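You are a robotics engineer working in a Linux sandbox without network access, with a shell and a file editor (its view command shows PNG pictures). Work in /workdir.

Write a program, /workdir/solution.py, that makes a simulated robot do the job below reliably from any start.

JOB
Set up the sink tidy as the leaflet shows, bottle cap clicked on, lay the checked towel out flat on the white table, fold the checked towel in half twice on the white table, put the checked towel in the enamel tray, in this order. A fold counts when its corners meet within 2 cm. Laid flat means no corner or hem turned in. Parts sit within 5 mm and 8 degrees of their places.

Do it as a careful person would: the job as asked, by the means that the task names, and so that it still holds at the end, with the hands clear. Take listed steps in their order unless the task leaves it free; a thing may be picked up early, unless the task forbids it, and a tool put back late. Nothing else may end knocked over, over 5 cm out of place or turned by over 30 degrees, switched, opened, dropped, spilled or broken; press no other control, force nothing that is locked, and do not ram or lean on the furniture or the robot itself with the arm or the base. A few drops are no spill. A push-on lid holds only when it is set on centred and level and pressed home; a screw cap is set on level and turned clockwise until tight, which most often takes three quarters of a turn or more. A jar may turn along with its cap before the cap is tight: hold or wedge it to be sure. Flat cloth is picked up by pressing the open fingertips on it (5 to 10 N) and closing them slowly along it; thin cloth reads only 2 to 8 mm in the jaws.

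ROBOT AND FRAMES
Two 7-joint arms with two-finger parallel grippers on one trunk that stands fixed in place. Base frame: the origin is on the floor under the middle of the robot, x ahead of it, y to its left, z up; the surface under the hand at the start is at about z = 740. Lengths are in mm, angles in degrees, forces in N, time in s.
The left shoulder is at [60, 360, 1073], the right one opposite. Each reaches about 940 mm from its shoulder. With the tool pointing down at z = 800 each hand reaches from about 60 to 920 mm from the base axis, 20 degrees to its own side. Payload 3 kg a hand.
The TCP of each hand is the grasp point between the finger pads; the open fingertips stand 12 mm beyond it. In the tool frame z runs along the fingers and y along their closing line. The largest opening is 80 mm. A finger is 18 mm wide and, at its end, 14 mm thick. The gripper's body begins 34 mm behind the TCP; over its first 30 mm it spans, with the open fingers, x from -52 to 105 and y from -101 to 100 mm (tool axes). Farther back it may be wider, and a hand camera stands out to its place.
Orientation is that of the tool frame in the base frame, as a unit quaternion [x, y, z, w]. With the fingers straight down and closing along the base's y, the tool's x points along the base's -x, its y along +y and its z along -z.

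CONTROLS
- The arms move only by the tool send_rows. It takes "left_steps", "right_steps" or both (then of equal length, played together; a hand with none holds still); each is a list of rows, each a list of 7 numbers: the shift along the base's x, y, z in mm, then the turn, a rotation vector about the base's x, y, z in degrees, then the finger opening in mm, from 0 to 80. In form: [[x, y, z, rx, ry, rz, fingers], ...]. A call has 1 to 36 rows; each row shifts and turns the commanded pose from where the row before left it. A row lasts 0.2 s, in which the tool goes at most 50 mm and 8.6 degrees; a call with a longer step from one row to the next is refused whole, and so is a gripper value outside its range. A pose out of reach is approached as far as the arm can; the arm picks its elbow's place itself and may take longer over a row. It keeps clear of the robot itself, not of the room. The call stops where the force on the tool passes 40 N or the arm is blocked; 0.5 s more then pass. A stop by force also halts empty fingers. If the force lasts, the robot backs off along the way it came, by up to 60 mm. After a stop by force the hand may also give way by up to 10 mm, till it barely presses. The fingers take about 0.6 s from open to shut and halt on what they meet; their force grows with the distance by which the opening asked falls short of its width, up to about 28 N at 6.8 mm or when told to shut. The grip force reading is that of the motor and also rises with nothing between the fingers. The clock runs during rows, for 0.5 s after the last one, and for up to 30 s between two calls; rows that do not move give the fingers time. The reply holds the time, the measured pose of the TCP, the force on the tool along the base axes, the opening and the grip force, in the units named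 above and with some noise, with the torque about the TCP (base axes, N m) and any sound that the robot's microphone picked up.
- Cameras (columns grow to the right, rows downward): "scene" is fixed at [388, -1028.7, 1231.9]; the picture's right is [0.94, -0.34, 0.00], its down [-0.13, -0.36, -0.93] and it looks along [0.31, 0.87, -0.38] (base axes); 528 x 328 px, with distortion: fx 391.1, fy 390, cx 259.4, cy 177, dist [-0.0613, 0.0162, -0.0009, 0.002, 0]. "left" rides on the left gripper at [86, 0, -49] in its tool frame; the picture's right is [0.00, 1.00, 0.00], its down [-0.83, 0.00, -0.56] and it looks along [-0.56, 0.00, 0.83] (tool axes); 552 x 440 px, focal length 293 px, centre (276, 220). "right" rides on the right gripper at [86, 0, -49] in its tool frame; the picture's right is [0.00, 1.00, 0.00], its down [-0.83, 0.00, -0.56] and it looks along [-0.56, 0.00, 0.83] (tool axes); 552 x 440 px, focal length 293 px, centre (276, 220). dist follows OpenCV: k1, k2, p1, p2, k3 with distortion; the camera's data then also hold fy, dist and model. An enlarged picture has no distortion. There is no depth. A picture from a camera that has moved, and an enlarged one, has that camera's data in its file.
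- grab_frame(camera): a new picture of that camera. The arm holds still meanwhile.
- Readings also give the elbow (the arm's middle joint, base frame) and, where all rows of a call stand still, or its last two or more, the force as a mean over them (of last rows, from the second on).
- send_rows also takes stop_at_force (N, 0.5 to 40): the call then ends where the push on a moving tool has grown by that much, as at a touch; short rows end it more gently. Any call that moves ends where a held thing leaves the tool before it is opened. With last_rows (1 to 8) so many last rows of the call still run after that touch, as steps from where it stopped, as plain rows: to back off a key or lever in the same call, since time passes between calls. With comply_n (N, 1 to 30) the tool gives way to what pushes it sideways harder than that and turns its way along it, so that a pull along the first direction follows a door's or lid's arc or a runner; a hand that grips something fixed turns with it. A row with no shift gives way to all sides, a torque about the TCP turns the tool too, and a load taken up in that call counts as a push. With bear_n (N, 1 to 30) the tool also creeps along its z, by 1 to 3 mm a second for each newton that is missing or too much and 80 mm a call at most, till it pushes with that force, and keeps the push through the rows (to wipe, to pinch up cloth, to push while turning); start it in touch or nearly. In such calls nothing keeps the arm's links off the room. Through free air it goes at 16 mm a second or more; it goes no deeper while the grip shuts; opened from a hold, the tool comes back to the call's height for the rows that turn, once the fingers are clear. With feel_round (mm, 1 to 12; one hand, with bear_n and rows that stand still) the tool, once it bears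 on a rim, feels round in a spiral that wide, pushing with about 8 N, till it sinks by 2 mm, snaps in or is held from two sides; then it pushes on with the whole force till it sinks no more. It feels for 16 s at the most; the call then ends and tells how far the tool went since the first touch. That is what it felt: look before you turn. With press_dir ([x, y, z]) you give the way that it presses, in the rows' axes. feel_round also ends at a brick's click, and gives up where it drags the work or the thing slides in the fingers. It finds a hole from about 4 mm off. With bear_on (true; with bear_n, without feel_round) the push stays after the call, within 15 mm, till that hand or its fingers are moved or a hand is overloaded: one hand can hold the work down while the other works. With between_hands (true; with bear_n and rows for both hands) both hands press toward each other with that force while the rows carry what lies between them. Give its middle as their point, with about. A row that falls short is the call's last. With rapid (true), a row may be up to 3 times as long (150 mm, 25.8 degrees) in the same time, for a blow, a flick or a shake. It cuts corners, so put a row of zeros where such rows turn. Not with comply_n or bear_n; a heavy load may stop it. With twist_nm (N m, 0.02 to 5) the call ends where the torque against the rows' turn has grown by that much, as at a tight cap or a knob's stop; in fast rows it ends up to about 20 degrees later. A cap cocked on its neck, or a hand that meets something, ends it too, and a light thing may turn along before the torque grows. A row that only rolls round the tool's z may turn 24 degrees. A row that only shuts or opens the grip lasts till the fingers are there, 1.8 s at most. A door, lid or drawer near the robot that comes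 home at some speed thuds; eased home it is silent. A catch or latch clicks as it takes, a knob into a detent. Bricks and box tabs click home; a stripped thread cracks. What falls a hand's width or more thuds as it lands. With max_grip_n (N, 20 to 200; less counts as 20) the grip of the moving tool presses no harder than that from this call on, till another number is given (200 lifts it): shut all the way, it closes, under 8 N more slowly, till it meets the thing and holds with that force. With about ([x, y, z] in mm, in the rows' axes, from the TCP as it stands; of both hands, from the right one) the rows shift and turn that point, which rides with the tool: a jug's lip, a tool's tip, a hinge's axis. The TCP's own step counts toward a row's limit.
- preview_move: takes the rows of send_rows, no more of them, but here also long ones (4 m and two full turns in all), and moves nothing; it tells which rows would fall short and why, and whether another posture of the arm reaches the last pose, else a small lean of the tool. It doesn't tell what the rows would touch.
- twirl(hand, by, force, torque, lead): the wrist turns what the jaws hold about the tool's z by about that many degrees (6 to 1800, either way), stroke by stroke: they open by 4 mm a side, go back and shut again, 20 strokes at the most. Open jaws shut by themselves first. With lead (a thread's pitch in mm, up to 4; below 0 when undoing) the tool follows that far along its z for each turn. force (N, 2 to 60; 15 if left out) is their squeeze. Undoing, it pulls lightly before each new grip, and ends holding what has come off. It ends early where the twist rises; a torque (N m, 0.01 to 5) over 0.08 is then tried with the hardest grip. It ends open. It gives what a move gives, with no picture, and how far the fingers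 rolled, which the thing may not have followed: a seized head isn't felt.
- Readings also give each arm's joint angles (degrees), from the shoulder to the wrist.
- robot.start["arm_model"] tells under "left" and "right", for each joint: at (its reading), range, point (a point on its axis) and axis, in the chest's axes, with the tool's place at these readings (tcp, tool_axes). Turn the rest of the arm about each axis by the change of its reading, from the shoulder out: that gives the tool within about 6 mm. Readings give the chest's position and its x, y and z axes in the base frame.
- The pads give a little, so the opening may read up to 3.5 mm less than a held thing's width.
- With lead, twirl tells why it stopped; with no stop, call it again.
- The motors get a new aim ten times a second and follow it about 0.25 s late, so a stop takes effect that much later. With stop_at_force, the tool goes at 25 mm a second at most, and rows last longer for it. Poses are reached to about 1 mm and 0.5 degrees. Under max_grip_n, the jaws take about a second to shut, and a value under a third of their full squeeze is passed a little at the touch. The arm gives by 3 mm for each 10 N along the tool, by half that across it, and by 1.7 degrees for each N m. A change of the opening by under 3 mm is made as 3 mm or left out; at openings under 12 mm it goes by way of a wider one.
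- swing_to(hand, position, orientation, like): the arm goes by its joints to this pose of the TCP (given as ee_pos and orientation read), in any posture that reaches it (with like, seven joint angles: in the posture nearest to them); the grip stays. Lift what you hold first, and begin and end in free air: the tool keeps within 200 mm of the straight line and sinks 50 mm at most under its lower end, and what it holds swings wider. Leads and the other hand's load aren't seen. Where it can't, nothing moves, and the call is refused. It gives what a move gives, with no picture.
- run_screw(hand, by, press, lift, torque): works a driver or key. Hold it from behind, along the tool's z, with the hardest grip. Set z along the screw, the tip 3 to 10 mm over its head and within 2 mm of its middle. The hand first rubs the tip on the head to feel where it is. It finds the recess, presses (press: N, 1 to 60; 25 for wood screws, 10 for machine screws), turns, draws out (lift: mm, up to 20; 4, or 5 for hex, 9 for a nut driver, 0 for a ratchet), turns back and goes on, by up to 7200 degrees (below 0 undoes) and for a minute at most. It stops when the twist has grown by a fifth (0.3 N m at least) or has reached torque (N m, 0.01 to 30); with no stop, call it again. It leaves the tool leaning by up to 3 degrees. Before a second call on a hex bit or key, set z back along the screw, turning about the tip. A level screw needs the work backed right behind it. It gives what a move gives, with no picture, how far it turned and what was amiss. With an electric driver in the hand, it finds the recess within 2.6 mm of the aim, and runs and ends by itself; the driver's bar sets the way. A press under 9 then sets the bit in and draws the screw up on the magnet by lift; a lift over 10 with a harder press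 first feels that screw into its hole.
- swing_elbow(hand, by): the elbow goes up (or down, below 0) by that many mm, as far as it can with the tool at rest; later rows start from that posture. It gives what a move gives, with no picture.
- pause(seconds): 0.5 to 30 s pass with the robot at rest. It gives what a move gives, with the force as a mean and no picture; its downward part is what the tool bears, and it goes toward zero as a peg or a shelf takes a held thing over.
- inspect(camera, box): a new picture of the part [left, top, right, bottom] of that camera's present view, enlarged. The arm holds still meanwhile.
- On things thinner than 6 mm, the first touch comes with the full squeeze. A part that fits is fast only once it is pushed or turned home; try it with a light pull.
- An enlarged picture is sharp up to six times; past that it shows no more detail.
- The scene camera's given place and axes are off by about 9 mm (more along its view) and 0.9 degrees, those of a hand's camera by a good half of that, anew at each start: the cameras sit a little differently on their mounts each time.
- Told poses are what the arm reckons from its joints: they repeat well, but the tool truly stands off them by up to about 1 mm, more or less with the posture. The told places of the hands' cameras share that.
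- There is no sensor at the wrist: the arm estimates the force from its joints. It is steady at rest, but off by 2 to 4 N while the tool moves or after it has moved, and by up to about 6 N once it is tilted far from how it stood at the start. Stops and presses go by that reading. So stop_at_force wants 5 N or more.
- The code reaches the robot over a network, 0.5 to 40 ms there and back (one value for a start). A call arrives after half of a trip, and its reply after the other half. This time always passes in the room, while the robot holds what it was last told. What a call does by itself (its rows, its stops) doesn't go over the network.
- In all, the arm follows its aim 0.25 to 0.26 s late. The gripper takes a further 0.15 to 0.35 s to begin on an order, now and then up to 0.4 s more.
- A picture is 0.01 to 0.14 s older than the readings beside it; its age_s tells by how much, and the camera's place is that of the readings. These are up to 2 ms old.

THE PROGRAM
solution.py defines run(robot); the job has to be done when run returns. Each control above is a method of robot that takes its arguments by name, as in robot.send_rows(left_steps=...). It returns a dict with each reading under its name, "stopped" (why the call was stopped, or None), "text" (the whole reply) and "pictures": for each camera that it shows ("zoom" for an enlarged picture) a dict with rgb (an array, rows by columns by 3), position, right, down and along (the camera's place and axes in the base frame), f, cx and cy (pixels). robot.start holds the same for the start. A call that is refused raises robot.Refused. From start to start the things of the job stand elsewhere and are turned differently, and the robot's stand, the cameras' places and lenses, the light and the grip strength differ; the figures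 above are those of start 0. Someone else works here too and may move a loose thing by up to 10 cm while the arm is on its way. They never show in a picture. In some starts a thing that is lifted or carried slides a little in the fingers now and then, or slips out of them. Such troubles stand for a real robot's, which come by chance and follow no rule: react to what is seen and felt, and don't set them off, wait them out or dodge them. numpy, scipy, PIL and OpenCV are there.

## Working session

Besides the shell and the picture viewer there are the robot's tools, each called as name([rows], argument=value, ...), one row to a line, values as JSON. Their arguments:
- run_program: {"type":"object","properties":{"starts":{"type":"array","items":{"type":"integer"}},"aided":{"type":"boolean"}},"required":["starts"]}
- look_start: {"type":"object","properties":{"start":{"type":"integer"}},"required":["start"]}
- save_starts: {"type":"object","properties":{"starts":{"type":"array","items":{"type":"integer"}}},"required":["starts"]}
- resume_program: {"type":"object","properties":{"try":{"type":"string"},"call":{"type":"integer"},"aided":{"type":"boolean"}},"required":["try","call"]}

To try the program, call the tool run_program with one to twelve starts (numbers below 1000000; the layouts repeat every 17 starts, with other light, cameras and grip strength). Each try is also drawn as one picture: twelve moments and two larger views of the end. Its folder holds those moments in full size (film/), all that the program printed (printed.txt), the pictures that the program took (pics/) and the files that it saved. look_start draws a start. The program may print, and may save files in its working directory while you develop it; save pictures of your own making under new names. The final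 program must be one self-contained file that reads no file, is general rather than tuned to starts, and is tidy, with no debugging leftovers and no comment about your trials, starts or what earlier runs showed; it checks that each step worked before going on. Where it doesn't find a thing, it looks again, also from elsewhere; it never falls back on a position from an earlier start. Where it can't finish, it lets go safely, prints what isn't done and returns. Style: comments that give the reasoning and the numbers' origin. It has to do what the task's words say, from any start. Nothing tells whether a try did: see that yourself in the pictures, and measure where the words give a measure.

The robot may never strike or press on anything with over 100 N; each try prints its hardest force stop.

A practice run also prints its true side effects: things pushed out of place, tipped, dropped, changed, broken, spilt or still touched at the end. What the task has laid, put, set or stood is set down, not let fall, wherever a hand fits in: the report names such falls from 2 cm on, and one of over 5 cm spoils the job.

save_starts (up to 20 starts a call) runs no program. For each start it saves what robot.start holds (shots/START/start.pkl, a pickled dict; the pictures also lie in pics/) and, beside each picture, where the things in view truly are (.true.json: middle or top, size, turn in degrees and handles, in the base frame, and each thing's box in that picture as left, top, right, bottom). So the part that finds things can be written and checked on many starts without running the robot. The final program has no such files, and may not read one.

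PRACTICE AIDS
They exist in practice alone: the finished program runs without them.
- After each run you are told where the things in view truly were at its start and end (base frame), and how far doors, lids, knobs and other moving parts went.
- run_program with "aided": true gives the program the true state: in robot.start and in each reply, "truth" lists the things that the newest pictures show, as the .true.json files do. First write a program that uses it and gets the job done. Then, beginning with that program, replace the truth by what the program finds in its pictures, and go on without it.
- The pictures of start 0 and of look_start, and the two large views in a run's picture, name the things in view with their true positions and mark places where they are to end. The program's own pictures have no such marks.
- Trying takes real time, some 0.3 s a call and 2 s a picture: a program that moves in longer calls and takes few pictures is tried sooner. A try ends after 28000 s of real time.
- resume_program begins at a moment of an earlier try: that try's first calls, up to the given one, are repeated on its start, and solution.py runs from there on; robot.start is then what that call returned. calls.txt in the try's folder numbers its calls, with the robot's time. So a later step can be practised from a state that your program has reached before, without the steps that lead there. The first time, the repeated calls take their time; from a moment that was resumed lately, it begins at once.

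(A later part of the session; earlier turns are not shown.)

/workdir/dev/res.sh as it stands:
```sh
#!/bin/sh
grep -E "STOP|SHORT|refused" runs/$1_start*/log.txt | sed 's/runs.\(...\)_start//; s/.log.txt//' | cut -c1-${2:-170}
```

run_program(starts=[65,66,67,68,69,70,71,72,73,74,75,76], aided=true)

```text
start 65: the program ran to its end; ended at 993 s after 451 calls; force stops 0; side effects: none; picture: runs/055_start65/film.png
truly, at the start (base frame, mm): sink tidy middle [651.0, -428.0, 756.0], turned 88.0 degrees; dish sponge middle [656.0, -252.0, 769.0], turned -161.0 degrees; brush cup middle [525.0, -396.0, 773.0], turned -123.0 degrees; pot brush middle [445.0, -340.0, 790.0], turned 96.0 degrees; soap bottle middle [630.0, -566.0, 797.0], turned -135.0 degrees; bottle cap middle [550.0, -255.0, 753.0], turned -83.0 degrees; checked towel middle [630.0, 1.0, 753.0], its own corners [[511.0, -150.0, 741.0], [823.0, -58.0, 741.0], [753.0, 145.0, 742.0], [435.0, 59.0, 741.0]], 40% lying open; white table top [725.0, -30.0, 740.0], turned 90.0 degrees; towel tray top [629.0, 381.0, 744.0], turned -83.0 degrees
truly, at the end (base frame, mm): sink tidy middle [651.0, -428.0, 756.0], turned 88.0 degrees; dish sponge middle [615.0, -425.0, 775.0], turned 88.0 degrees; brush cup middle [665.0, -467.0, 779.0], turned -116.0 degrees; pot brush middle [666.0, -467.0, 800.0], turned 83.0 degrees; soap bottle middle [670.0, -389.0, 803.0], turned 87.0 degrees; bottle cap middle [670.0, -389.0, 860.0], turned -103.0 degrees; checked towel middle [562.0, 88.0, 741.0], its own corners [[381.0, -173.0, 741.0], [736.0, -175.0, 741.0], [740.0, 342.0, 741.0], [387.0, 340.0, 741.0]], 100% lying open; white table top [725.0, -30.0, 740.0], turned 90.0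 degrees; towel tray top [629.0, 510.0, 744.0], turned -83.0 degrees; enamel tray middle [629.0, 510.0, 754.0], turned -83.0 degrees
[([1.7, 0.1, 0.0], 0, 0), ([0.5, 0.6, 0.0], 156, 0), ([0.5, -0.4, 0.0], -5, 0), ([0.6, -1.6, 0.0], -1, 0), ([0.6, -1.6, 1.0], 169, 0)]
Not done: laying the towel flat, folding it twice, putting it in the tray; the towel does not lie flat.

start 66: the program ran to its end; ended at 553 s after 272 calls; force stops 0; side effects: none; picture: runs/055_start66/film.png
truly, at the start (base frame, mm): sink tidy middle [461.0, -420.0, 756.0], turned -55.0 degrees; dish sponge middle [648.0, -459.0, 769.0], turned 70.0 degrees; brush cup middle [460.0, -197.0, 773.0], turned -39.0 degrees; pot brush middle [680.0, -266.0, 790.0], turned 75.0 degrees; soap bottle middle [771.0, -427.0, 797.0], turned -33.0 degrees; bottle cap middle [616.0, -207.0, 753.0], turned 78.0 degrees; checked towel middle [589.0, 123.0, 753.0], its own corners [[475.0, -31.0, 741.0], [784.0, 72.0, 741.0], [708.0, 272.0, 743.0], [391.0, 177.0, 741.0]], 39% lying open; white table top [725.0, 70.0, 740.0], turned 90.0 degrees; towel tray top [685.0, 453.0, 744.0], turned -88.0 degrees; enamel tray middle [685.0, 453.0, 754.0], turned -88.0 degrees
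truly, at the end (base frame, mm): sink tidy middle [461.0, -420.0, 756.0], turned -55.0 degrees; dish sponge middle [490.0, -400.0, 775.0], turned -56.0 degrees; brush cup middle [425.0, -398.0, 779.0], turned -73.0 degrees; pot brush middle [426.0, -395.0, 800.0], turned 60.0 degrees; soap bottle middle [469.0, -461.0, 803.0], turned -57.0 degrees; bottle cap middle [469.0, -461.0, 860.0], turned 50.0 degrees; checked towel middle [691.0, 453.0, 747.0], its own corners [[557.0, 515.0, 746.0], [561.0, 520.0, 745.0], [566.0, 515.0, 750.0], [548.0, 514.0, 748.0]], 27% lying open; white table top [725.0, 70.0, 740.0], turned 90.0 degrees; towel tray top [686.0, 452.0, 744.0], turned -88.0 degrees; enamel tray middle [686.0, 452.0, 754.0], turned -88.0 degrees
[([0.3, -0.8, 0.0], -1, 0), ([0.3, -0.9, 0.0], -18, 0), ([-1.6, 1.7, 0.0], 115, 0), ([-0.8, -1.0, 0.0], -2, 0), ([-0.8, -1.0, 1.0], 105, 0)]
F1 [-2  5] [4 5]; w 3.5 cond 16 [[2, -4], [1, 4], [0, -12]]; load 17 [[5, -5], [5, 4], [5, -13]]; tray 18 [[-4, -5], [5, -5], [-13, -6]];

start 67: the program ran to its end; ended at 601 s after 290 calls; force stops 1, the hardest at 40 N; side effects: none; picture: runs/055_start67/film.png
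truly, at the start (base frame, mm): sink tidy middle [671.0, -328.0, 756.0], turned -47.0 degrees; dish sponge middle [568.0, -133.0, 769.0], turned 110.0 degrees; brush cup middle [370.0, -210.0, 773.0], turned -44.0 degrees; pot brush middle [488.0, -375.0, 790.0], turned 40.0 degrees; soap bottle middle [521.0, -234.0, 797.0], turned 51.0 degrees; bottle cap middle [484.0, -457.0, 753.0], turned 135.0 degrees; checked towel middle [516.0, 81.0, 750.0], its own corners [[394.0, -72.0, 741.0], [709.0, 12.0, 741.0], [646.0, 216.0, 741.0], [323.0, 137.0, 741.0]], 44% lying open; white table top [675.0, 70.0, 740.0], turned 90.0 degrees; towel tray top [510.0, 395.0, 744.0], turned -101.0 degrees; enamel tray middle [510.0, 395.0, 754.0], turned -101.0 degrees; sink tidy leaflet middle [910.0, -220.0, 873.0], turned -90.0 degrees
truly, at the end (base frame, mm): sink tidy middle [671.0, -328.0, 756.0], turned -47.0 degrees; dish sponge middle [697.0, -302.0, 775.0], turned -46.0 degrees; brush cup middle [632.0, -310.0, 779.0], turned -58.0 degrees; pot brush middle [633.0, -311.0, 800.0], turned 53.0 degrees; soap bottle middle [686.0, -367.0, 803.0], turned -46.0 degrees; bottle cap middle [686.0, -367.0, 860.0], turned 148.0 degrees; checked towel middle [496.0, 391.0, 748.0], its own corners [[612.0, 296.0, 747.0], [605.0, 294.0, 745.0], [600.0, 298.0, 759.0], [617.0, 295.0, 748.0]], 27% lying open; white table top [675.0, 70.0, 740.0], turned 90.0 degrees; towel tray top [504.0, 395.0, 744.0], turned -101.0 degrees; enamel tray middle [504.0, 395.0, 754.0], turned -101.0 degrees
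[([-1.3, 0.7, 0.0], 1, 0), ([-0.8, -0.2, 0.0], -11, 0), ([0.7, -0.2, 0.0], 100, 0), ([-0.2, 0.4, 0.0], 1, 0), ([-0.2, 0.4, 1.0], -165, 0)]
F1 [-2  6] [3 6]; w 3.4 cond 18 [[2, -6], [-3, 4], [-1, -11]]; load 21 [[4, -6], [2, 7], [3, -11]]; tray 20 [[7, 2], [-5, 4], [12, 1]];

start 68: the program ran to its end; ended at 675 s after 333 calls; force stops 0; side effects: none; picture: runs/055_start68/film.png
truly, at the start (base frame, mm): sink tidy middle [501.0, -283.0, 756.0], turned 154.0 degrees; dish sponge middle [700.0, -323.0, 769.0], turned -46.0 degrees; brush cup middle [405.0, -141.0, 773.0], turned -103.0 degrees; pot brush middle [437.0, -440.0, 790.0], turned 97.0 degrees; soap bottle middle [525.0, -425.0, 797.0], turned -146.0 degrees; bottle cap middle [484.0, -151.0, 753.0], turned 22.0 degrees; checked towel middle [544.0, 117.0, 753.0], its own corners [[408.0, -19.0, 741.0], [729.0, 38.0, 741.0], [683.0, 244.0, 741.0], [356.0, 197.0, 741.0]], 39% lying open; white table top [675.0, 70.0, 740.0], turned 90.0 degrees; towel tray top [580.0, 491.0, 744.0], turned -74.0 degrees; enamel tray middle [580.0, 491.0, 754.0], turned -74.0 degrees; sink tidy leaflet middle [865.0, -259.0, 873.0], turned -86.0 degrees
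truly, at the end (base frame, mm): sink tidy middle [501.0, -283.0, 756.0], turned 154.0 degrees; dish sponge middle [486.0, -315.0, 775.0], turned 154.0 degrees; brush cup middle [543.0, -286.0, 779.0], turned -129.0 degrees; pot brush middle [541.0, -286.0, 800.0], turned 122.0 degrees; soap bottle middle [473.0, -253.0, 803.0], turned 156.0 degrees; bottle cap middle [473.0, -253.0, 860.0], turned 126.0 degrees; checked towel middle [585.0, 506.0, 747.0], its own corners [[433.0, 538.0, 747.0], [438.0, 544.0, 745.0], [453.0, 546.0, 750.0], [442.0, 540.0, 751.0]], 27% lying open; white table top [675.0, 70.0, 740.0], turned 90.0 degrees; towel tray top [579.0, 491.0, 744.0], turned -74.0 degrees; enamel tray middle [579.0, 491.0, 754.0], turned -74.0 degrees
[([-0.5, -0.7, 0.0], 0, 0), ([-0.1, 0.3, 0.0], 77, 0), ([1.7, 1.2, 0.0], -32, 0), ([-0.7, 1.3, 0.0], 2, 0), ([-0.7, 1.3, 1.0], -28, 0)]
F1 [-3  6] [3 9]; w 3.6 cond 9 [[3, -6], [7, -3], [1, -1]]; load 22 [[4, -7], [2, 15], [4, 3]]; tray 22 [[-5, -6], [15, 2], [4, -4]];

start 69: the program ran to its end; ended at 669 s after 344 calls; force stops 0; side effects: none; picture: runs/055_start69/film.png
truly, at the start (base frame, mm): sink tidy middle [646.0, -353.0, 756.0], turned 104.0 degrees; dish sponge middle [804.0, -208.0, 769.0], turned 76.0 degrees; brush cup middle [484.0, -126.0, 773.0], turned 142.0 degrees; pot brush middle [471.0, -431.0, 790.0], turned -110.0 degrees; soap bottle middle [797.0, -317.0, 797.0], turned 29.0 degrees; bottle cap middle [691.0, -201.0, 753.0], turned 121.0 degrees; checked towel middle [659.0, 128.0, 753.0], its own corners [[506.0, 11.0, 741.0], [832.0, 25.0, 741.0], [812.0, 240.0, 743.0], [484.0, 232.0, 741.0]], 39% lying open; white table top [775.0, 70.0,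 740.0], turned 90.0 degrees; towel tray top [650.0, 488.0, 744.0], turned -78.0 degrees; enamel tray middle [650.0, 488.0, 754.0], turned -78.0 degrees
truly, at the end (base frame, mm): sink tidy middle [646.0, -353.0, 756.0], turned 104.0 degrees; dish sponge middle [611.0, -362.0, 775.0], turned 104.0 degrees; brush cup middle [671.0, -387.0, 779.0], turned 120.0 degrees; pot brush middle [669.0, -386.0, 800.0], turned -107.0 degrees; soap bottle middle [653.0, -312.0, 803.0], turned 107.0 degrees; bottle cap middle [653.0, -312.0, 860.0], turned 115.0 degrees; checked towel middle [664.0, 491.0, 748.0], its own corners [[519.0, 534.0, 746.0], [521.0, 539.0, 745.0], [525.0, 533.0, 752.0], [520.0, 533.0, 748.0]], 27% lying open; white table top [775.0, 70.0, 740.0], turned 90.0 degrees; towel tray top [651.0, 489.0, 744.0], turned -78.0 degrees; enamel tray middle [651.0, 489.0, 754.0], turned -78.0 degrees
[([-0.3, 0.1, 0.0], 0, 0), ([-0.0, -0.0, 0.0], 16, 0), ([1.4, 1.7, 0.0], 149, 0), ([-0.9, -0.7, 0.0], 3, 0), ([-0.9, -0.7, 1.0], 11, 0)]
F1 [-3  3] [4 4]; w 3.1 cond 9 [[3, -3], [-1, -1], [2, -8]]; load 10 [[5, -3], [7, 1], [6, -3]]; tray 10 [[-2, -5], [4, -6], [-1, -6]];

start 70: the program ran to its end; ended at 694 s after 359 calls; force stops 0; side effects: none; picture: runs/055_start70/film.png
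truly, at the start (base frame, mm): sink tidy middle [609.0, -203.0, 756.0], turned 89.0 degrees; dish sponge middle [761.0, -268.0, 769.0], turned 138.0 degrees; brush cup middle [544.0, -384.0, 773.0], turned -134.0 degrees; pot brush middle [626.0, -448.0, 790.0], turned -7.0 degrees; soap bottle middle [770.0, -157.0, 797.0], turned -179.0 degrees; bottle cap middle [458.0, -405.0, 753.0], turned -19.0 degrees; checked towel middle [654.0, 69.0, 753.0], its own corners [[467.0, 23.0, 741.0], [771.0, -95.0, 741.0], [839.0, 110.0, 742.0], [535.0, 234.0, 741.0]], 40% lying open; white table top [775.0, 70.0, 740.0], turned 90.0 degrees; towel tray top [747.0, 500.0, 744.0], turned -79.0 degrees; sink tidy leaflet middle [956.0, -187.0, 873.0], turned -90.0 degrees
truly, at the end (base frame, mm): sink tidy middle [609.0, -203.0, 756.0], turned 89.0 degrees; dish sponge middle [573.0, -204.0, 775.0], turned 89.0 degrees; brush cup middle [625.0, -242.0, 779.0], turned -115.0 degrees; pot brush middle [625.0, -243.0, 800.0], turned 12.0 degrees; soap bottle middle [626.0, -164.0, 803.0], turned 91.0 degrees; bottle cap middle [626.0, -164.0, 860.0], turned 0.0 degrees; checked towel middle [761.0, 505.0, 747.0], its own corners [[615.0, 548.0, 747.0], [618.0, 553.0, 746.0], [622.0, 547.0, 752.0], [619.0, 549.0, 750.0]], 26% lying open; white table top [775.0, 70.0, 740.0], turned 90.0 degrees; towel tray top [749.0, 499.0, 744.0], turned -78.0 degrees; enamel tray middle [749.0, 499.0, 754.0], turned -78.0 degrees
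[([-1.6, -0.0, 0.0], 0, 0), ([0.3, -0.7, 0.0], 156, 0), ([-0.7, -0.7, 0.0], -77, 0), ([0.3, -0.3, 0.0], 2, 0), ([0.3, -0.3, 1.0], -89, 0)]
F1 [-3  4] [3 7]; w 7.3 cond 8 [[4, -5], [6, 0], [4, -2]]; load 9 [[5, -4], [7, 2], [4, -1]]; tray 9 [[-3, -5], [4, -6], [1, -4]];

start 71: the program ran to its end; ended at 541 s after 270 calls; force stops 0; side effects: none; picture: runs/055_start71/film.png
truly, at the start (base frame, mm): sink tidy middle [547.0, -189.0, 756.0], turned -180.0 degrees; dish sponge middle [768.0, -227.0, 769.0], turned 130.0 degrees; brush cup middle [463.0, -427.0, 773.0], turned 123.0 degrees; pot brush middle [809.0, -451.0, 790.0], turned 165.0 degrees; soap bottle middle [595.0, -325.0, 797.0], turned 81.0 degrees; bottle cap middle [475.0, -540.0, 753.0], turned -65.0 degrees; checked towel middle [700.0, 41.0, 753.0], its own corners [[542.0, -69.0, 741.0], [868.0, -70.0, 741.0], [861.0, 142.0, 743.0], [530.0, 152.0, 741.0]], 39% lying open; white table top [775.0, 20.0, 740.0], turned 90.0 degrees; towel tray top [684.0, 377.0, 744.0], turned -90.0 degrees; enamel tray middle [684.0, 377.0, 754.0], turned -90.0 degrees
truly, at the end (base frame, mm): sink tidy middle [547.0, -189.0, 756.0], turned -180.0 degrees; dish sponge middle [547.0, -226.0, 775.0], turned -179.0 degrees; brush cup middle [586.0, -174.0, 779.0], turned 153.0 degrees; pot brush middle [585.0, -173.0, 800.0], turned -175.0 degrees; soap bottle middle [509.0, -174.0, 803.0], turned 178.0 degrees; bottle cap middle [509.0, -174.0, 860.0], turned -14.0 degrees; checked towel middle [661.0, 367.0, 747.0], its own corners [[793.0, 286.0, 747.0], [787.0, 283.0, 745.0], [773.0, 289.0, 758.0], [787.0, 287.0, 748.0]], 26% lying open; white table top [775.0, 20.0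, 740.0], turned 90.0 degrees; towel tray top [681.0, 377.0, 744.0], turned -90.0 degrees; enamel tray middle [681.0, 377.0, 754.0], turned -90.0 degrees
[([0.0, 1.0, 0.0], 1, 0), ([0.0, 1.0, 0.0], -27, 0), ([1.0, 0.0, 0.0], 5, 0), ([-1.0, 1.0, 0.0], -2, 0), ([-1.0, 1.0, 1.0], 166, 0)]
F1 [-2  7] [4 7]; w 4.1 cond 18 [[2, -7], [4, 6], [1, -5]]; load 23 [[4, -6], [6, 14], [4, 0]]; tray 23 [[6, 3], [-14, 6], [0, 4]];

start 72: the program ran to its end; ended at 514 s after 266 calls; force stops 0; side effects: none; picture: runs/055_start72/film.png
truly, at the start (base frame, mm): sink tidy middle [568.0, -382.0, 756.0], turned -89.0 degrees; dish sponge middle [447.0, -419.0, 769.0], turned 113.0 degrees; brush cup middle [608.0, -208.0, 773.0], turned 59.0 degrees; pot brush middle [591.0, -505.0, 790.0], turned 111.0 degrees; soap bottle middle [777.0, -445.0, 797.0], turned -57.0 degrees; bottle cap middle [786.0, -341.0, 753.0], turned 35.0 degrees; checked towel middle [617.0, 6.0, 753.0], its own corners [[466.0, -114.0, 741.0], [791.0, -97.0, 741.0], [768.0, 119.0, 743.0], [440.0, 108.0, 741.0]], 40% lying open; white table top [775.0, 20.0, 740.0], turned 90.0 degrees; towel tray top [621.0, 330.0, 744.0], turned -92.0 degrees; enamel tray middle [621.0, 330.0, 754.0], turned -92.0 degrees
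truly, at the end (base frame, mm): sink tidy middle [568.0, -382.0, 756.0], turned -88.0 degrees; dish sponge middle [605.0, -380.0, 775.0], turned -88.0 degrees; brush cup middle [551.0, -344.0, 779.0], turned 50.0 degrees; pot brush middle [552.0, -344.0, 800.0], turned 132.0 degrees; soap bottle middle [554.0, -422.0, 803.0], turned -88.0 degrees; bottle cap middle [554.0, -422.0, 860.0], turned 26.0 degrees; checked towel middle [600.0, 317.0, 748.0], its own corners [[724.0, 229.0, 747.0], [720.0, 225.0, 745.0], [718.0, 232.0, 750.0], [718.0, 228.0, 748.0]], 26% lying open; white table top [775.0, 20.0, 740.0], turned 90.0 degrees; towel tray top [617.0, 331.0, 744.0], turned -92.0 degrees; enamel tray middle [617.0, 331.0, 754.0], turned -92.0 degrees
[([-0.7, 1.0, 0.0], 0, 0), ([0.4, 0.3, 0.0], 138, 0), ([0.5, 1.3, 0.0], -140, 0), ([0.5, 0.6, 0.0], 0, 0), ([0.5, 0.6, 1.0], 114, 0)]
F1 [-4  4] [4 5]; w 3.2 cond 8 [[3, -5], [4, -6], [3, -6]]; load 9 [[4, -5], [7, 2], [3, 1]]; tray 9 [[4, 4], [-2, 7], [-2, 3]];

start 73: the program ran to its end; ended at 524 s after 264 calls; force stops 0; side effects: none; picture: runs/055_start73/film.png
truly, at the start (base frame, mm): sink tidy middle [578.0, -408.0, 756.0], turned -125.0 degrees; dish sponge middle [714.0, -125.0, 769.0], turned -77.0 degrees; brush cup middle [398.0, -261.0, 773.0], turned -160.0 degrees; pot brush middle [499.0, -164.0, 790.0], turned -48.0 degrees; soap bottle middle [594.0, -224.0, 797.0], turned 150.0 degrees; bottle cap middle [346.0, -396.0, 753.0], turned 93.0 degrees; checked towel middle [568.0, 117.0, 753.0], its own corners [[387.0, 52.0, 741.0], [702.0, -34.0, 741.0], [747.0, 177.0, 747.0], [433.0, 268.0, 741.0]], 39% lying open; white table top [675.0, 70.0, 740.0],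 turned 90.0 degrees; towel tray top [567.0, 452.0, 744.0], turned -97.0 degrees; enamel tray middle [567.0, 452.0, 754.0], turned -97.0 degrees; sink tidy leaflet middle [869.0, -265.0, 873.0], turned -87.0 degrees
truly, at the end (base frame, mm): sink tidy middle [578.0, -408.0, 756.0], turned -125.0 degrees; dish sponge middle [608.0, -429.0, 775.0], turned -125.0 degrees; brush cup middle [587.0, -366.0, 779.0], turned 155.0 degrees; pot brush middle [588.0, -366.0, 800.0], turned -54.0 degrees; soap bottle middle [542.0, -431.0, 803.0], turned -125.0 degrees; bottle cap middle [542.0, -431.0, 860.0], turned 87.0 degrees; checked towel middle [556.0, 452.0, 748.0], its own corners [[677.0, 364.0, 748.0], [673.0, 362.0, 745.0], [674.0, 369.0, 755.0], [674.0, 361.0, 750.0]], 27% lying open; white table top [675.0, 70.0, 740.0], turned 90.0 degrees; towel tray top [565.0, 453.0, 744.0], turned -97.0 degrees; enamel tray middle [565.0, 453.0, 754.0], turned -97.0 degrees
[([-0.0, 0.6, -0.0], 0, 0), ([-0.6, -0.7, -0.0], -80, 0), ([-1.1, 0.1, -0.0], 71, 0), ([0.5, -0.3, -0.0], 0, 0), ([0.5, -0.3, 1.0], -148, 0)]
F1 [-1  5] [2 7]; w 3.1 cond 13 [[1, -5], [4, -7], [-2, -7]]; load 12 [[3, -4], [7, -1], [-1, -2]]; tray 12 [[4, 2], [1, 7], [1, -1]];

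start 74: the program ran to its end; ended at 553 s after 284 calls; force stops 2, the hardest at 42 N; side effects: none; picture: runs/055_start74/film.png
truly, at the start (base frame, mm): sink tidy middle [513.0, -355.0, 756.0], turned 58.0 degrees; dish sponge middle [580.0, -150.0, 769.0], turned -112.0 degrees; brush cup middle [467.0, -193.0, 773.0], turned 142.0 degrees; pot brush middle [305.0, -273.0, 790.0], turned 16.0 degrees; soap bottle middle [678.0, -315.0, 797.0], turned 2.0 degrees; bottle cap middle [367.0, -187.0, 753.0], turned -106.0 degrees; checked towel middle [499.0, 157.0, 751.0], its own corners [[341.0, 42.0, 741.0], [667.0, 41.0, 741.0], [658.0, 255.0, 741.0], [327.0, 261.0, 741.0]], 43% lying open; white table top [625.0, 70.0, 740.0], turned 90.0 degrees; towel tray top [478.0, 461.0, 744.0], turned -69.0 degrees; sink tidy leaflet middle [842.0, -181.0, 873.0], turned -84.0 degrees; enamel tray middle [478.0, 461.0, 754.0], turned -69.0 degrees
truly, at the end (base frame, mm): sink tidy middle [513.0, -354.0, 756.0], turned 57.0 degrees; dish sponge middle [483.0, -333.0, 775.0], turned 57.0 degrees; brush cup middle [505.0, -394.0, 779.0], turned 93.0 degrees; pot brush middle [506.0, -396.0, 800.0], turned -16.0 degrees; soap bottle middle [548.0, -331.0, 803.0], turned 58.0 degrees; bottle cap middle [548.0, -331.0, 860.0], turned -127.0 degrees; checked towel middle [486.0, 471.0, 748.0], its own corners [[338.0, 498.0, 747.0], [344.0, 501.0, 745.0], [347.0, 501.0, 750.0], [334.0, 496.0, 749.0]], 27% lying open; white table top [625.0, 70.0, 740.0], turned 90.0 degrees; towel tray top [481.0, 462.0, 744.0], turned -69.0 degrees; enamel tray middle [481.0, 462.0, 754.0], turned -69.0 degrees
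[([1.3, 0.6, 0.0], 0, 0), ([1.1, 0.9, 0.0], 36, 0), ([-0.0, -1.0, 0.0], -73, 0), ([-0.6, -0.8, 0.0], 1, 0), ([-0.6, -0.8, 1.0], 176, 0)]
F1 [1 6] [10  5]; w 5.5 cond 12 [[-1, -6], [-4, -5], [-2, -11]]; load 14 [[1, -6], [2, 3], [2, -11]]; tray 14 [[-6, -3], [3, 0], [-10, -5]];

start 75: the program ran to its end; ended at 506 s after 257 calls; force stops 0; side effects: none; picture: runs/055_start75/film.png
truly, at the start (base frame, mm): sink tidy middle [502.0, -379.0, 756.0], turned -31.0 degrees; dish sponge middle [674.0, -426.0, 769.0], turned 11.0 degrees; brush cup middle [532.0, -203.0, 773.0], turned -119.0 degrees; pot brush middle [433.0, -514.0, 790.0], turned 130.0 degrees; soap bottle middle [699.0, -209.0, 797.0], turned -104.0 degrees; bottle cap middle [743.0, -335.0, 753.0], turned -171.0 degrees; checked towel middle [579.0, 33.0, 753.0], its own corners [[400.0, -35.0, 741.0], [715.0, -116.0, 741.0], [758.0, 95.0, 746.0], [443.0, 183.0, 741.0]], 39% lying open; white table top [725.0, 20.0, 740.0], turned 90.0 degrees; towel tray top [568.0, 336.0, 744.0], turned -77.0 degrees; enamel tray middle [568.0, 336.0, 754.0], turned -77.0 degrees
truly, at the end (base frame, mm): sink tidy middle [502.0, -379.0, 756.0], turned -31.0 degrees; dish sponge middle [521.0, -347.0, 775.0], turned -31.0 degrees; brush cup middle [461.0, -372.0, 779.0], turned -140.0 degrees; pot brush middle [460.0, -371.0, 800.0], turned 149.0 degrees; soap bottle middle [527.0, -413.0, 803.0], turned -33.0 degrees; bottle cap middle [527.0, -413.0, 860.0], turned 172.0 degrees; checked towel middle [576.0, 348.0, 747.0], its own corners [[428.0, 387.0, 746.0], [429.0, 390.0, 745.0], [451.0, 397.0, 750.0], [431.0, 385.0, 753.0]], 27% lying open; white table top [725.0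, 20.0, 740.0], turned 90.0 degrees; towel tray top [572.0, 335.0, 744.0], turned -76.0 degrees; enamel tray middle [572.0, 335.0, 754.0], turned -76.0 degrees
[([-0.2, 1.2, -0.0], 0, 0), ([0.3, 0.9, -0.0], -109, 0), ([-1.1, 1.2, -0.0], -180, 0), ([-0.1, -0.3, -0.0], -2, 0), ([-0.1, -0.3, 1.0], -157, 0)]
F1 [-3  3] [3 4]; w 3.1 cond 8 [[3, -3], [5, 1], [1, -2]]; load 26 [[3, -3], [-2, 22], [5, 0]]; tray 25 [[-1, -3], [22, 7], [2, -5]];

start 76: the program ran to its end; ended at 572 s after 283 calls; force stops 0; side effects: none; picture: runs/055_start76/film.png
truly, at the start (base frame, mm): sink tidy middle [617.0, -421.0, 756.0], turned -65.0 degrees; dish sponge middle [449.0, -502.0, 769.0], turned -77.0 degrees; brush cup middle [755.0, -194.0, 773.0], turned 9.0 degrees; pot brush middle [553.0, -262.0, 790.0], turned 135.0 degrees; soap bottle middle [860.0, -477.0, 797.0], turned -78.0 degrees; bottle cap middle [667.0, -173.0, 753.0], turned -171.0 degrees; checked towel middle [640.0, 93.0, 753.0], its own corners [[465.0, 13.0, 741.0], [785.0, -47.0, 741.0], [815.0, 165.0, 743.0], [494.0, 235.0, 741.0]], 39% lying open; white table top [775.0, 20.0, 740.0], turned 90.0 degrees; towel tray top [657.0, 356.0, 744.0], turned -101.0 degrees; enamel tray middle [657.0, 356.0, 754.0], turned -101.0 degrees
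truly, at the end (base frame, mm): sink tidy middle [618.0, -421.0, 756.0], turned -65.0 degrees; dish sponge middle [650.0, -405.0, 775.0], turned -65.0 degrees; brush cup middle [588.0, -392.0, 779.0], turned -6.0 degrees; pot brush middle [587.0, -393.0, 800.0], turned 121.0 degrees; soap bottle middle [621.0, -462.0, 803.0], turned -65.0 degrees; bottle cap middle [621.0, -462.0, 860.0], turned 166.0 degrees; checked towel middle [645.0, 353.0, 747.0], its own corners [[762.0, 246.0, 747.0], [757.0, 245.0, 745.0], [732.0, 254.0, 754.0], [753.0, 254.0, 751.0]], 27% lying open; white table top [775.0, 20.0, 740.0], turned 90.0 degrees; towel tray top [654.0, 357.0, 744.0], turned -101.0 degrees; enamel tray middle [654.0, 357.0, 754.0], turned -101.0 degrees
[([-1.0, -0.2, 0.0], 0, 0), ([0.0, 1.1, 0.0], 59, 0), ([0.5, -0.3, 0.0], -174, 0), ([-0.6, 1.4, 0.0], 0, 0), ([-0.6, 1.4, 1.0], -129, 0)]
F1 [0 6] [4 6]; w 6.5 cond 19 [[0, -6], [1, 12], [3, 3]]; load 20 [[0, -6], [1, 13], [3, 3]]; load 33 [[2, -5], [4, 27], [8, 6]]; tray 32 [[5, 1], [-25, 9], [-4, 9]];
```

```bash
cd /workdir; cat dev/pk.py; for s in 65; do grep -E "flat\?|cloth|towel" runs/055_start$s/log.txt | cut -c1-200 | head -40; done; ls runs/055_start75 | tail -32 | head -24
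```

```text
import sys,glob,pickle,cv2,numpy as np,os
# usage: pk.py cols scale glob...
cols=int(sys.argv[1]); sc=float(sys.argv[2]); ims=[]
for g in sys.argv[3:]:
  for f in sorted(glob.glob(g)):
    im=pickle.load(open(f,'rb'))['pic']['rgb'][:,:,::-1] if f.endswith('pkl') else cv2.imread(f)
    c=np.zeros((440,552,3),np.uint8); h,w=min(440,im.shape[0]),min(552,im.shape[1]); c[:h,:w]=im[:h,:w]
    c=cv2.resize(c,None,fx=sc,fy=sc,interpolation=cv2.INTER_AREA if sc<1 else cv2.INTER_CUBIC)
    cv2.putText(c,f.split('/')[1][4:]+' '+os.path.basename(f)[:-4],(5,14),0,0.45,(0,255,255),1); ims.append(c)
while len(ims)%cols: ims.append(ims[0]*0)
cv2.imwrite('tmp/a.png',np.vstack([np.hstack(ims[i:i+cols]) for i in range(0,len(ims),cols)]))
  [228] towel run [[511, -150, 741], [823, -58, 741], [753, 145, 742], [435, 59, 741]] 780.0 0.4 sides [325, 215, 329, 222] spread 405 w 79.5 79.9
   cloth 69075 9 True [356. 228.] 13 [[514, -147], [822, -56], [755, 143], [435, 67]]
  [252] towel draw_near [[495, -155, 741], [806, -58, 741], [742, 145, 744], [427, 58, 741]] 781.0 0.45 sides [326, 213, 327, 224] spread 396 w 79.5 79.9
   cloth 79174 8 True [362. 259.] 15 [[494, -157], [803, -57], [743, 144], [420, 86]]
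  [271] towel draw_out [[495, -155, 741], [806, -58, 741], [707, 229, 741], [423, 54, 741]] 781.0 0.51 sides [326, 304, 334, 221] spread 439 w 79.9 79.9
   cloth 89437 13 True [352. 315.] 19 [[492, -156], [804, -56], [706, 227], [413, 82]]
  [328] towel spread [[434, -177, 744], [734, -171, 741], [721, 321, 741], [438, 334, 741]] 776.0 0.85 sides [300, 492, 283, 511] spread 585 w 79.9 79.9
   cloth 150938 44 True [318. 523.] -1 [[437, -174], [731, -169], [753, 320], [443, 333]]
  [350] towel smooth [[339, -176, 688], [645, -174, 741], [652, 333, 741], [352, 334, 691]] 747.0 0.9 sides [311, 507, 304, 510] spread 600 w 79.5 79.9
   cloth 149013 76 True [309. 524.] 0 [[368, -173], [643, -171], [652, 330], [375, 339]]
  [378] towel smooth [[389, -182, 741], [742, -177, 741], [737, 339, 741], [384, 330, 741]] 745.0 1.0 sides [353, 516, 353, 512] spread 627 w 79.9 79.9
   cloth 180882 76 True [361. 526.] 0 [[393, -179], [741, -173], [737, 336], [390, 328]]
   flat? [348.0, 509.0, 347.0, 507.0] 76 180882
  [397] towel smooth [[337, -182, 691], [655, -176, 741], [647, 338, 741], [349, 329, 688]] 745.0 0.9 sides [322, 514, 303, 511] spread 607 w 79.9 79.5
   cloth 149579 80 True [311. 524.] 0 [[374, -178], [654, -173], [648, 336], [368, 336]]
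  [424] towel smooth [[386, -176, 741], [740, -172, 741], [738, 343, 741], [386, 334, 741]] 746.0 1.0 sides [354, 515, 352, 510] spread 627 w 79.9 79.9
   cloth 180415 79 True [362. 523.] 0 [[390, -172], [737, -170], [738, 340], [392, 333]]
   flat? [347.0, 510.0, 346.0, 505.0] 79 180415
  [465] towel spread [[415, -185, 741], [758, -174, 741], [749, 331, 741], [418, 332, 741]] 757.0 0.99 sides [343, 505, 331, 517] spread 615 w 79.5 79.5
   cloth 176007 63 True [358. 525.] -1 [[418, -181], [746, -178], [749, 328], [423, 331]]
  [489] towel smooth [[339, -181, 688], [648, -178, 741], [650, 333, 741], [350, 329, 690]] 748.0 0.9 sides [314, 511, 304, 510] spread 603 w 79.9 79.9
   cloth 152263 75 True [307. 525.] 0 [[371, -180], [647, -175], [649, 331], [357, 332]]
  [515] towel smooth [[387, -184, 741], [741, -181, 741], [739, 337, 741], [386, 329, 741]] 745.0 1.0 sides [354, 518, 353, 513] spread 629 w 79.9 79.9
   cloth 181138 76 True [362. 525.] -1 [[390, -179], [739, -178], [739, 334], [393, 328]]
   flat? [349.0, 512.0, 346.0, 507.0] 76 181138
  [535] towel smooth [[339, -183, 688], [650, -181, 741], [650, 336, 741], [350, 329, 689]] 746.0 0.89 sides [315, 517, 305, 512] spread 607 w 79.5 79.9
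   cloth 148052 76 True [302. 526.] 0 [[370, -182], [650, -178], [649, 334], [371, 334]]
  [560] towel smooth [[381, -177, 741], [735, -181, 741], [740, 337, 741], [387, 335, 741]] 745.0 1.0 sides [354, 518, 353, 512] spread 627 w 79.9 79.9
   cloth 181132 74 True [363. 525.] -1 [[385, -173], [734, -178], [740, 334], [393, 333]]
   flat? [349.0, 512.0, 347.0, 506.0] 74 181132
  [613] towel spread [[411, -170, 741], [730, -171, 741], [753, 334, 741], [430, 347, 741]] 758.0 0.97 sides [319, 506, 323, 517] spread 609 w 79.9 79.9
   cloth 174243 58 True [356. 526.] -3 [[415, -167], [739, -180], [753, 332], [435, 346]]
  [633] towel smooth [[339, -163, 688], [647, -171, 741], [666, 338, 741], [344, 349, 708]] 746.0 0.93 sides [313, 509, 324, 512] spread 603 w 79.9 79.9
   cloth 156055 80 True [317. 526.] -1 [[369, -163], [647, -169], [665, 336], [357, 351]]
  [656] towel smooth [[388, -178, 741], [740, -176, 741], [742, 338, 741], [389, 335, 741]] 744.0 1.0 sides [352, 514, 353, 513] spread 626 w 79.5 79.9
   cloth 181116 79 True [362. 524.] -1 [[392, -174], [737, -174], [742, 336], [395, 334]]
   flat? [345.0, 510.0, 347.0, 508.0] 79 181116
  [679] towel smooth [[339, -177, 688], [648, -174, 741], [652, 340, 741], [351, 334, 690]] 746.0 0.9 sides [314, 514, 305, 511] spread 607 w 79.9 79.9
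   cloth 147785 76 True [303. 525.] 0 [[371, -176], [649, -170], [651, 338], [373, 340]]
  [704] towel smooth [[383, -172, 741], [736, -171, 741], [739, 345, 741], [385, 339, 741]] 746.0 1.0 sides [353, 516, 354, 511] spread 628 w 79.9 79.9
035_read_label.pkl
036_read_label.pkl
037_put_cap.pkl
038_put_cap.pkl
039_is_seated_cap.pkl
040_seen.pkl
041_seen.pkl
042_run.pkl
043_draw_out.pkl
044_spread.pkl
045_smooth.pkl
046_smooth.pkl
047_fold_first.pkl
048_right_end.pkl
049_shut.pkl
050_right_end.pkl
051_placed.pkl
052_opened.pkl
053_fold_second.pkl
054_seen.pkl
055_seen.pkl
056_load.pkl
057_seen.pkl
058_seen.pkl
```

```bash
cd /workdir; dev/res.sh 055; for s in 68 71 75 76 69 72; do echo == $s; grep -A30 "rel " runs/055_start$s/log.txt | grep -E "rel|tube|dragged|towel|bear" | cut -c1-200; done
```

```text
67:   STOP stopped in row 4 (right hand): the held thing left the tool; the commanded pose is now the [[424.0, -230.0, 830.0, 37.0, 12.0, -0.0]]
68:   STOP stopped in row 4 (right hand): the held thing left the tool; the commanded pose is now the [[516.0, -393.0, 916.0, 33.0, 0.0, -0.0]]
74:   STOP stopped in row 12 (left hand): the force on the tool passed its limit at 42 N (the reading [[295.0, 350.0, 763.0, -90.0, 1.0, -30.0], [301.0, -132.0, 755.0, 90
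74:   STOP stopped in row 2 (left hand): the force on the tool passed its limit at 40 N (the readings [[471.0, 365.0, 754.0, -90.0, -0.0, -0.0]]
74:   SHORT [[238.0, 354.0, 950.0, -90.0, 0.0, 0.0], [238.0, -134.0, 950.0, 90.0, 13.0, 10.0]] ["left hand 9 (row 9: the arm would meet the robot's body; short by 15.0 mm
74:   SHORT [[238.0, 354.0, 950.0, -90.0, 0.0, 0.0], [238.0, -134.0, 950.0, 90.0, 13.0, 10.0]] ["left hand 1 (row 1: the arm would meet the robot's body; short by 18.0 mm
74:   SHORT [[238.0, 354.0, 950.0, -90.0, 0.0, 0.0], [238.0, -134.0, 950.0, 90.0, 13.0, 10.0]] ["left hand 1 (row 1: the arm would meet the robot's body; short by 18.0 mm
74:   SHORT [[238.0, 354.0, 950.0, -90.0, 0.0, 0.0], [238.0, -134.0, 950.0, 90.0, 13.0, 10.0]] ["left hand 1 (row 1: the arm would meet the robot's body; short by 18.0 mm
74:   SHORT [[535.0, 354.0, 763.0, -90.0, 0.0, 0.0], [535.0, -134.0, 763.0, 90.0, 0.0, 0.0]] ["left hand 1 (row 1: the arm would meet the robot's body; short by 14.0 mm a
76:   STOP stopped in row 5 (left hand): the held thing left the tool; the commanded pose is now the  [[533.0, 326.0, 790.0, -0.0, -0.0, -0.0]]
== 68
   rel [14.0, 3.2, 3.6] slack 4 aside 2 opened [[3, 66, 12], [2, 42, 32]]
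   bear 10 [[7.3], [12.6]] [753.5]
  [540] towel fold_second [[380, -8, 743], [377, -2, 741], [384, -5, 746], [378, -3, 746]] 760.0 0.27 sides [7, 9, 6, 6] spread 9 w 79.6 80.0
   bear 8 [[7.9]] [753.0]
   tube 16 8.8
   dragged 2.8
  [586] towel load [[382, 345, 747], [378, 352, 745], [380, 367, 750], [382, 355, 751]] 765.0 0.26 sides [8, 16, 12, 11] spread 22 w 80.0 80.0
  [668] towel put_in_tray [[433, 538, 747], [438, 544, 745], [453, 546, 750], [442, 540, 751]] 765.0 0.27 sides [8, 16, 13, 10] spread 22 w 79.6 80.0
== 71
   rel [10.7, 4.1, 4.1] slack 5 aside 1 opened [[5, 10, 12], [2, -6, 4]]
   bear 10 [[9.8]] [754.6]
  [464] towel fold_second [[447, 20, 742], [445, 27, 741], [449, 33, 754], [446, 22, 744]] 760.0 0.27 sides [7, 15, 15, 3] spread 18 w 79.9 79.9
   bear 8 [[6.1]] [753.0]
   tube 16 3.3
   dragged 3.3
  [513] towel load [[448, 386, 747], [444, 392, 745], [450, 406, 758], [448, 392, 748]] 765.0 0.27 sides [7, 20, 17, 6] spread 23 w 79.9 79.9
  [534] towel put_in_tray [[793, 286, 747], [787, 283, 745], [773, 289, 758], [787, 287, 748]] 764.0 0.26 sides [7, 20, 17, 6] spread 23 w 79.9 79.9
== 75
   rel [13.7, 3.1, 3.1] slack 5 aside 5 opened [[12, 78, 11], [5, 55, 25]]
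   bear 10 [[6.1], [9.3]] [753.5]
  [436] towel fold_second [[401, -144, 742], [398, -141, 741], [403, -140, 747], [399, -143, 746]] 760.0 0.27 sides [4, 8, 5, 5] spread 8 w 80.1 80.1
   bear 8 [[6.0]] [753.0]
   tube 16 9.0
   dragged 2.0
  [481] towel load [[412, 198, 746], [409, 201, 745], [407, 223, 750], [414, 201, 753]] 765.0 0.26 sides [4, 23, 23, 8] spread 26 w 80.1 80.1
  [499] towel put_in_tray [[428, 387, 746], [429, 390, 745], [451, 397, 750], [431, 385, 753]] 765.0 0.27 sides [3, 24, 24, 8] spread 25 w 79.8 80.1
== 76
   rel [7.1, 6.5, 6.5] slack 2 aside -2 opened [[3, 20, 17], [3, 4, 8]]
   bear 10 [[16.3]] [754.6]
  [456] towel fold_second [[439, 77, 743], [439, 83, 741], [440, 95, 750], [442, 86, 746]] 760.0 0.26 sides [6, 15, 10, 10] spread 19 w 79.9 79.6
   bear 8 [[3.0], [4.8], [7.0]] [750.8]
   tube 16 7.8
  [503] towel load [[439, 80, 743], [439, 86, 741], [440, 99, 750], [442, 89, 746]] 761.0 0.26 sides [6, 16, 11, 10] spread 20 w 79.9 79.6
   bear 8 [[0.1], [2.4], [5.5], [10.1]] [749.7]
   tube 22 5.4
   dragged 2.0
  [543] towel load [[447, 433, 748], [445, 438, 745], [449, 465, 754], [453, 444, 752]] 764.0 0.27 sides [6, 29, 21, 13] spread 33 w 79.9 79.6
  [563] towel put_in_tray [[762, 246, 747], [757, 245, 745], [732, 254, 754], [753, 254, 751]] 764.0 0.27 sides [5, 28, 21, 13] spread 32 w 79.9 79.6
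== 69
   rel [3.1, 3.1, 3.1] slack 2 aside 2 opened [[10, 61, 10], [6, 23, 35]]
   bear 10 [[8.2]] [754.6]
  [593] towel fold_second [[454, -141, 742], [451, -138, 741], [450, -139, 747], [453, -146, 744]] 760.0 0.27 sides [4, 6, 8, 5] spread 9 w 79.9 79.7
   bear 8 [[4.6], [6.8]] [751.9]
   tube 16 6.3
   dragged 2.3
  [645] towel load [[466, 202, 746], [461, 205, 745], [468, 206, 752], [467, 202, 748]] 764.0 0.26 sides [6, 10, 6, 2] spread 10 w 79.9 79.7
  [662] towel put_in_tray [[519, 534, 746], [521, 539, 745], [525, 533, 752], [520, 533, 748]] 764.0 0.27 sides [5, 10, 6, 2] spread 10 w 79.9 79.7
== 72
   rel [13.2, 3.2, 3.2] slack 3 aside -1 opened [[11, 60, 14], [8, 17, 32]]
   bear 10 [[5.5], [8.1]] [753.5]
  [435] towel fold_second [[441, -155, 742], [438, -150, 741], [442, -156, 745], [441, -156, 743]] 770.0 0.26 sides [6, 8, 2, 1] spread 8 w 79.9 79.9
   bear 8 [[4.0], [4.1], [7.7]] [750.8]
   tube 16 7.0
   dragged 3.8
  [484] towel load [[437, 191, 747], [433, 196, 745], [440, 198, 750], [436, 197, 748]] 771.0 0.26 sides [7, 9, 5, 6] spread 9 w 79.9 79.9
  [506] towel put_in_tray [[724, 229, 747], [720, 225, 745], [718, 232, 750], [718, 228, 748]] 771.0 0.26 sides [6, 9, 4, 6] spread 9 w 79.7 79.9
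```

```bash
cd /workdir; python3 dev/pk.py 4 0.75 runs/055_start75/*fold_second.pkl runs/055_start75/*load.pkl runs/055_start68/*fold_second.pkl runs/055_start68/*load.pkl runs/055_start71/*fold_second.pkl runs/055_start71/*load.pkl runs/055_start69/*fold_second.pkl runs/055_start69/*load.pkl runs/055_start76/*fold_second.pkl runs/055_start76/*load.pkl runs/055_start65/04[5-6]_smooth.pkl
```

```text
(no output)
```

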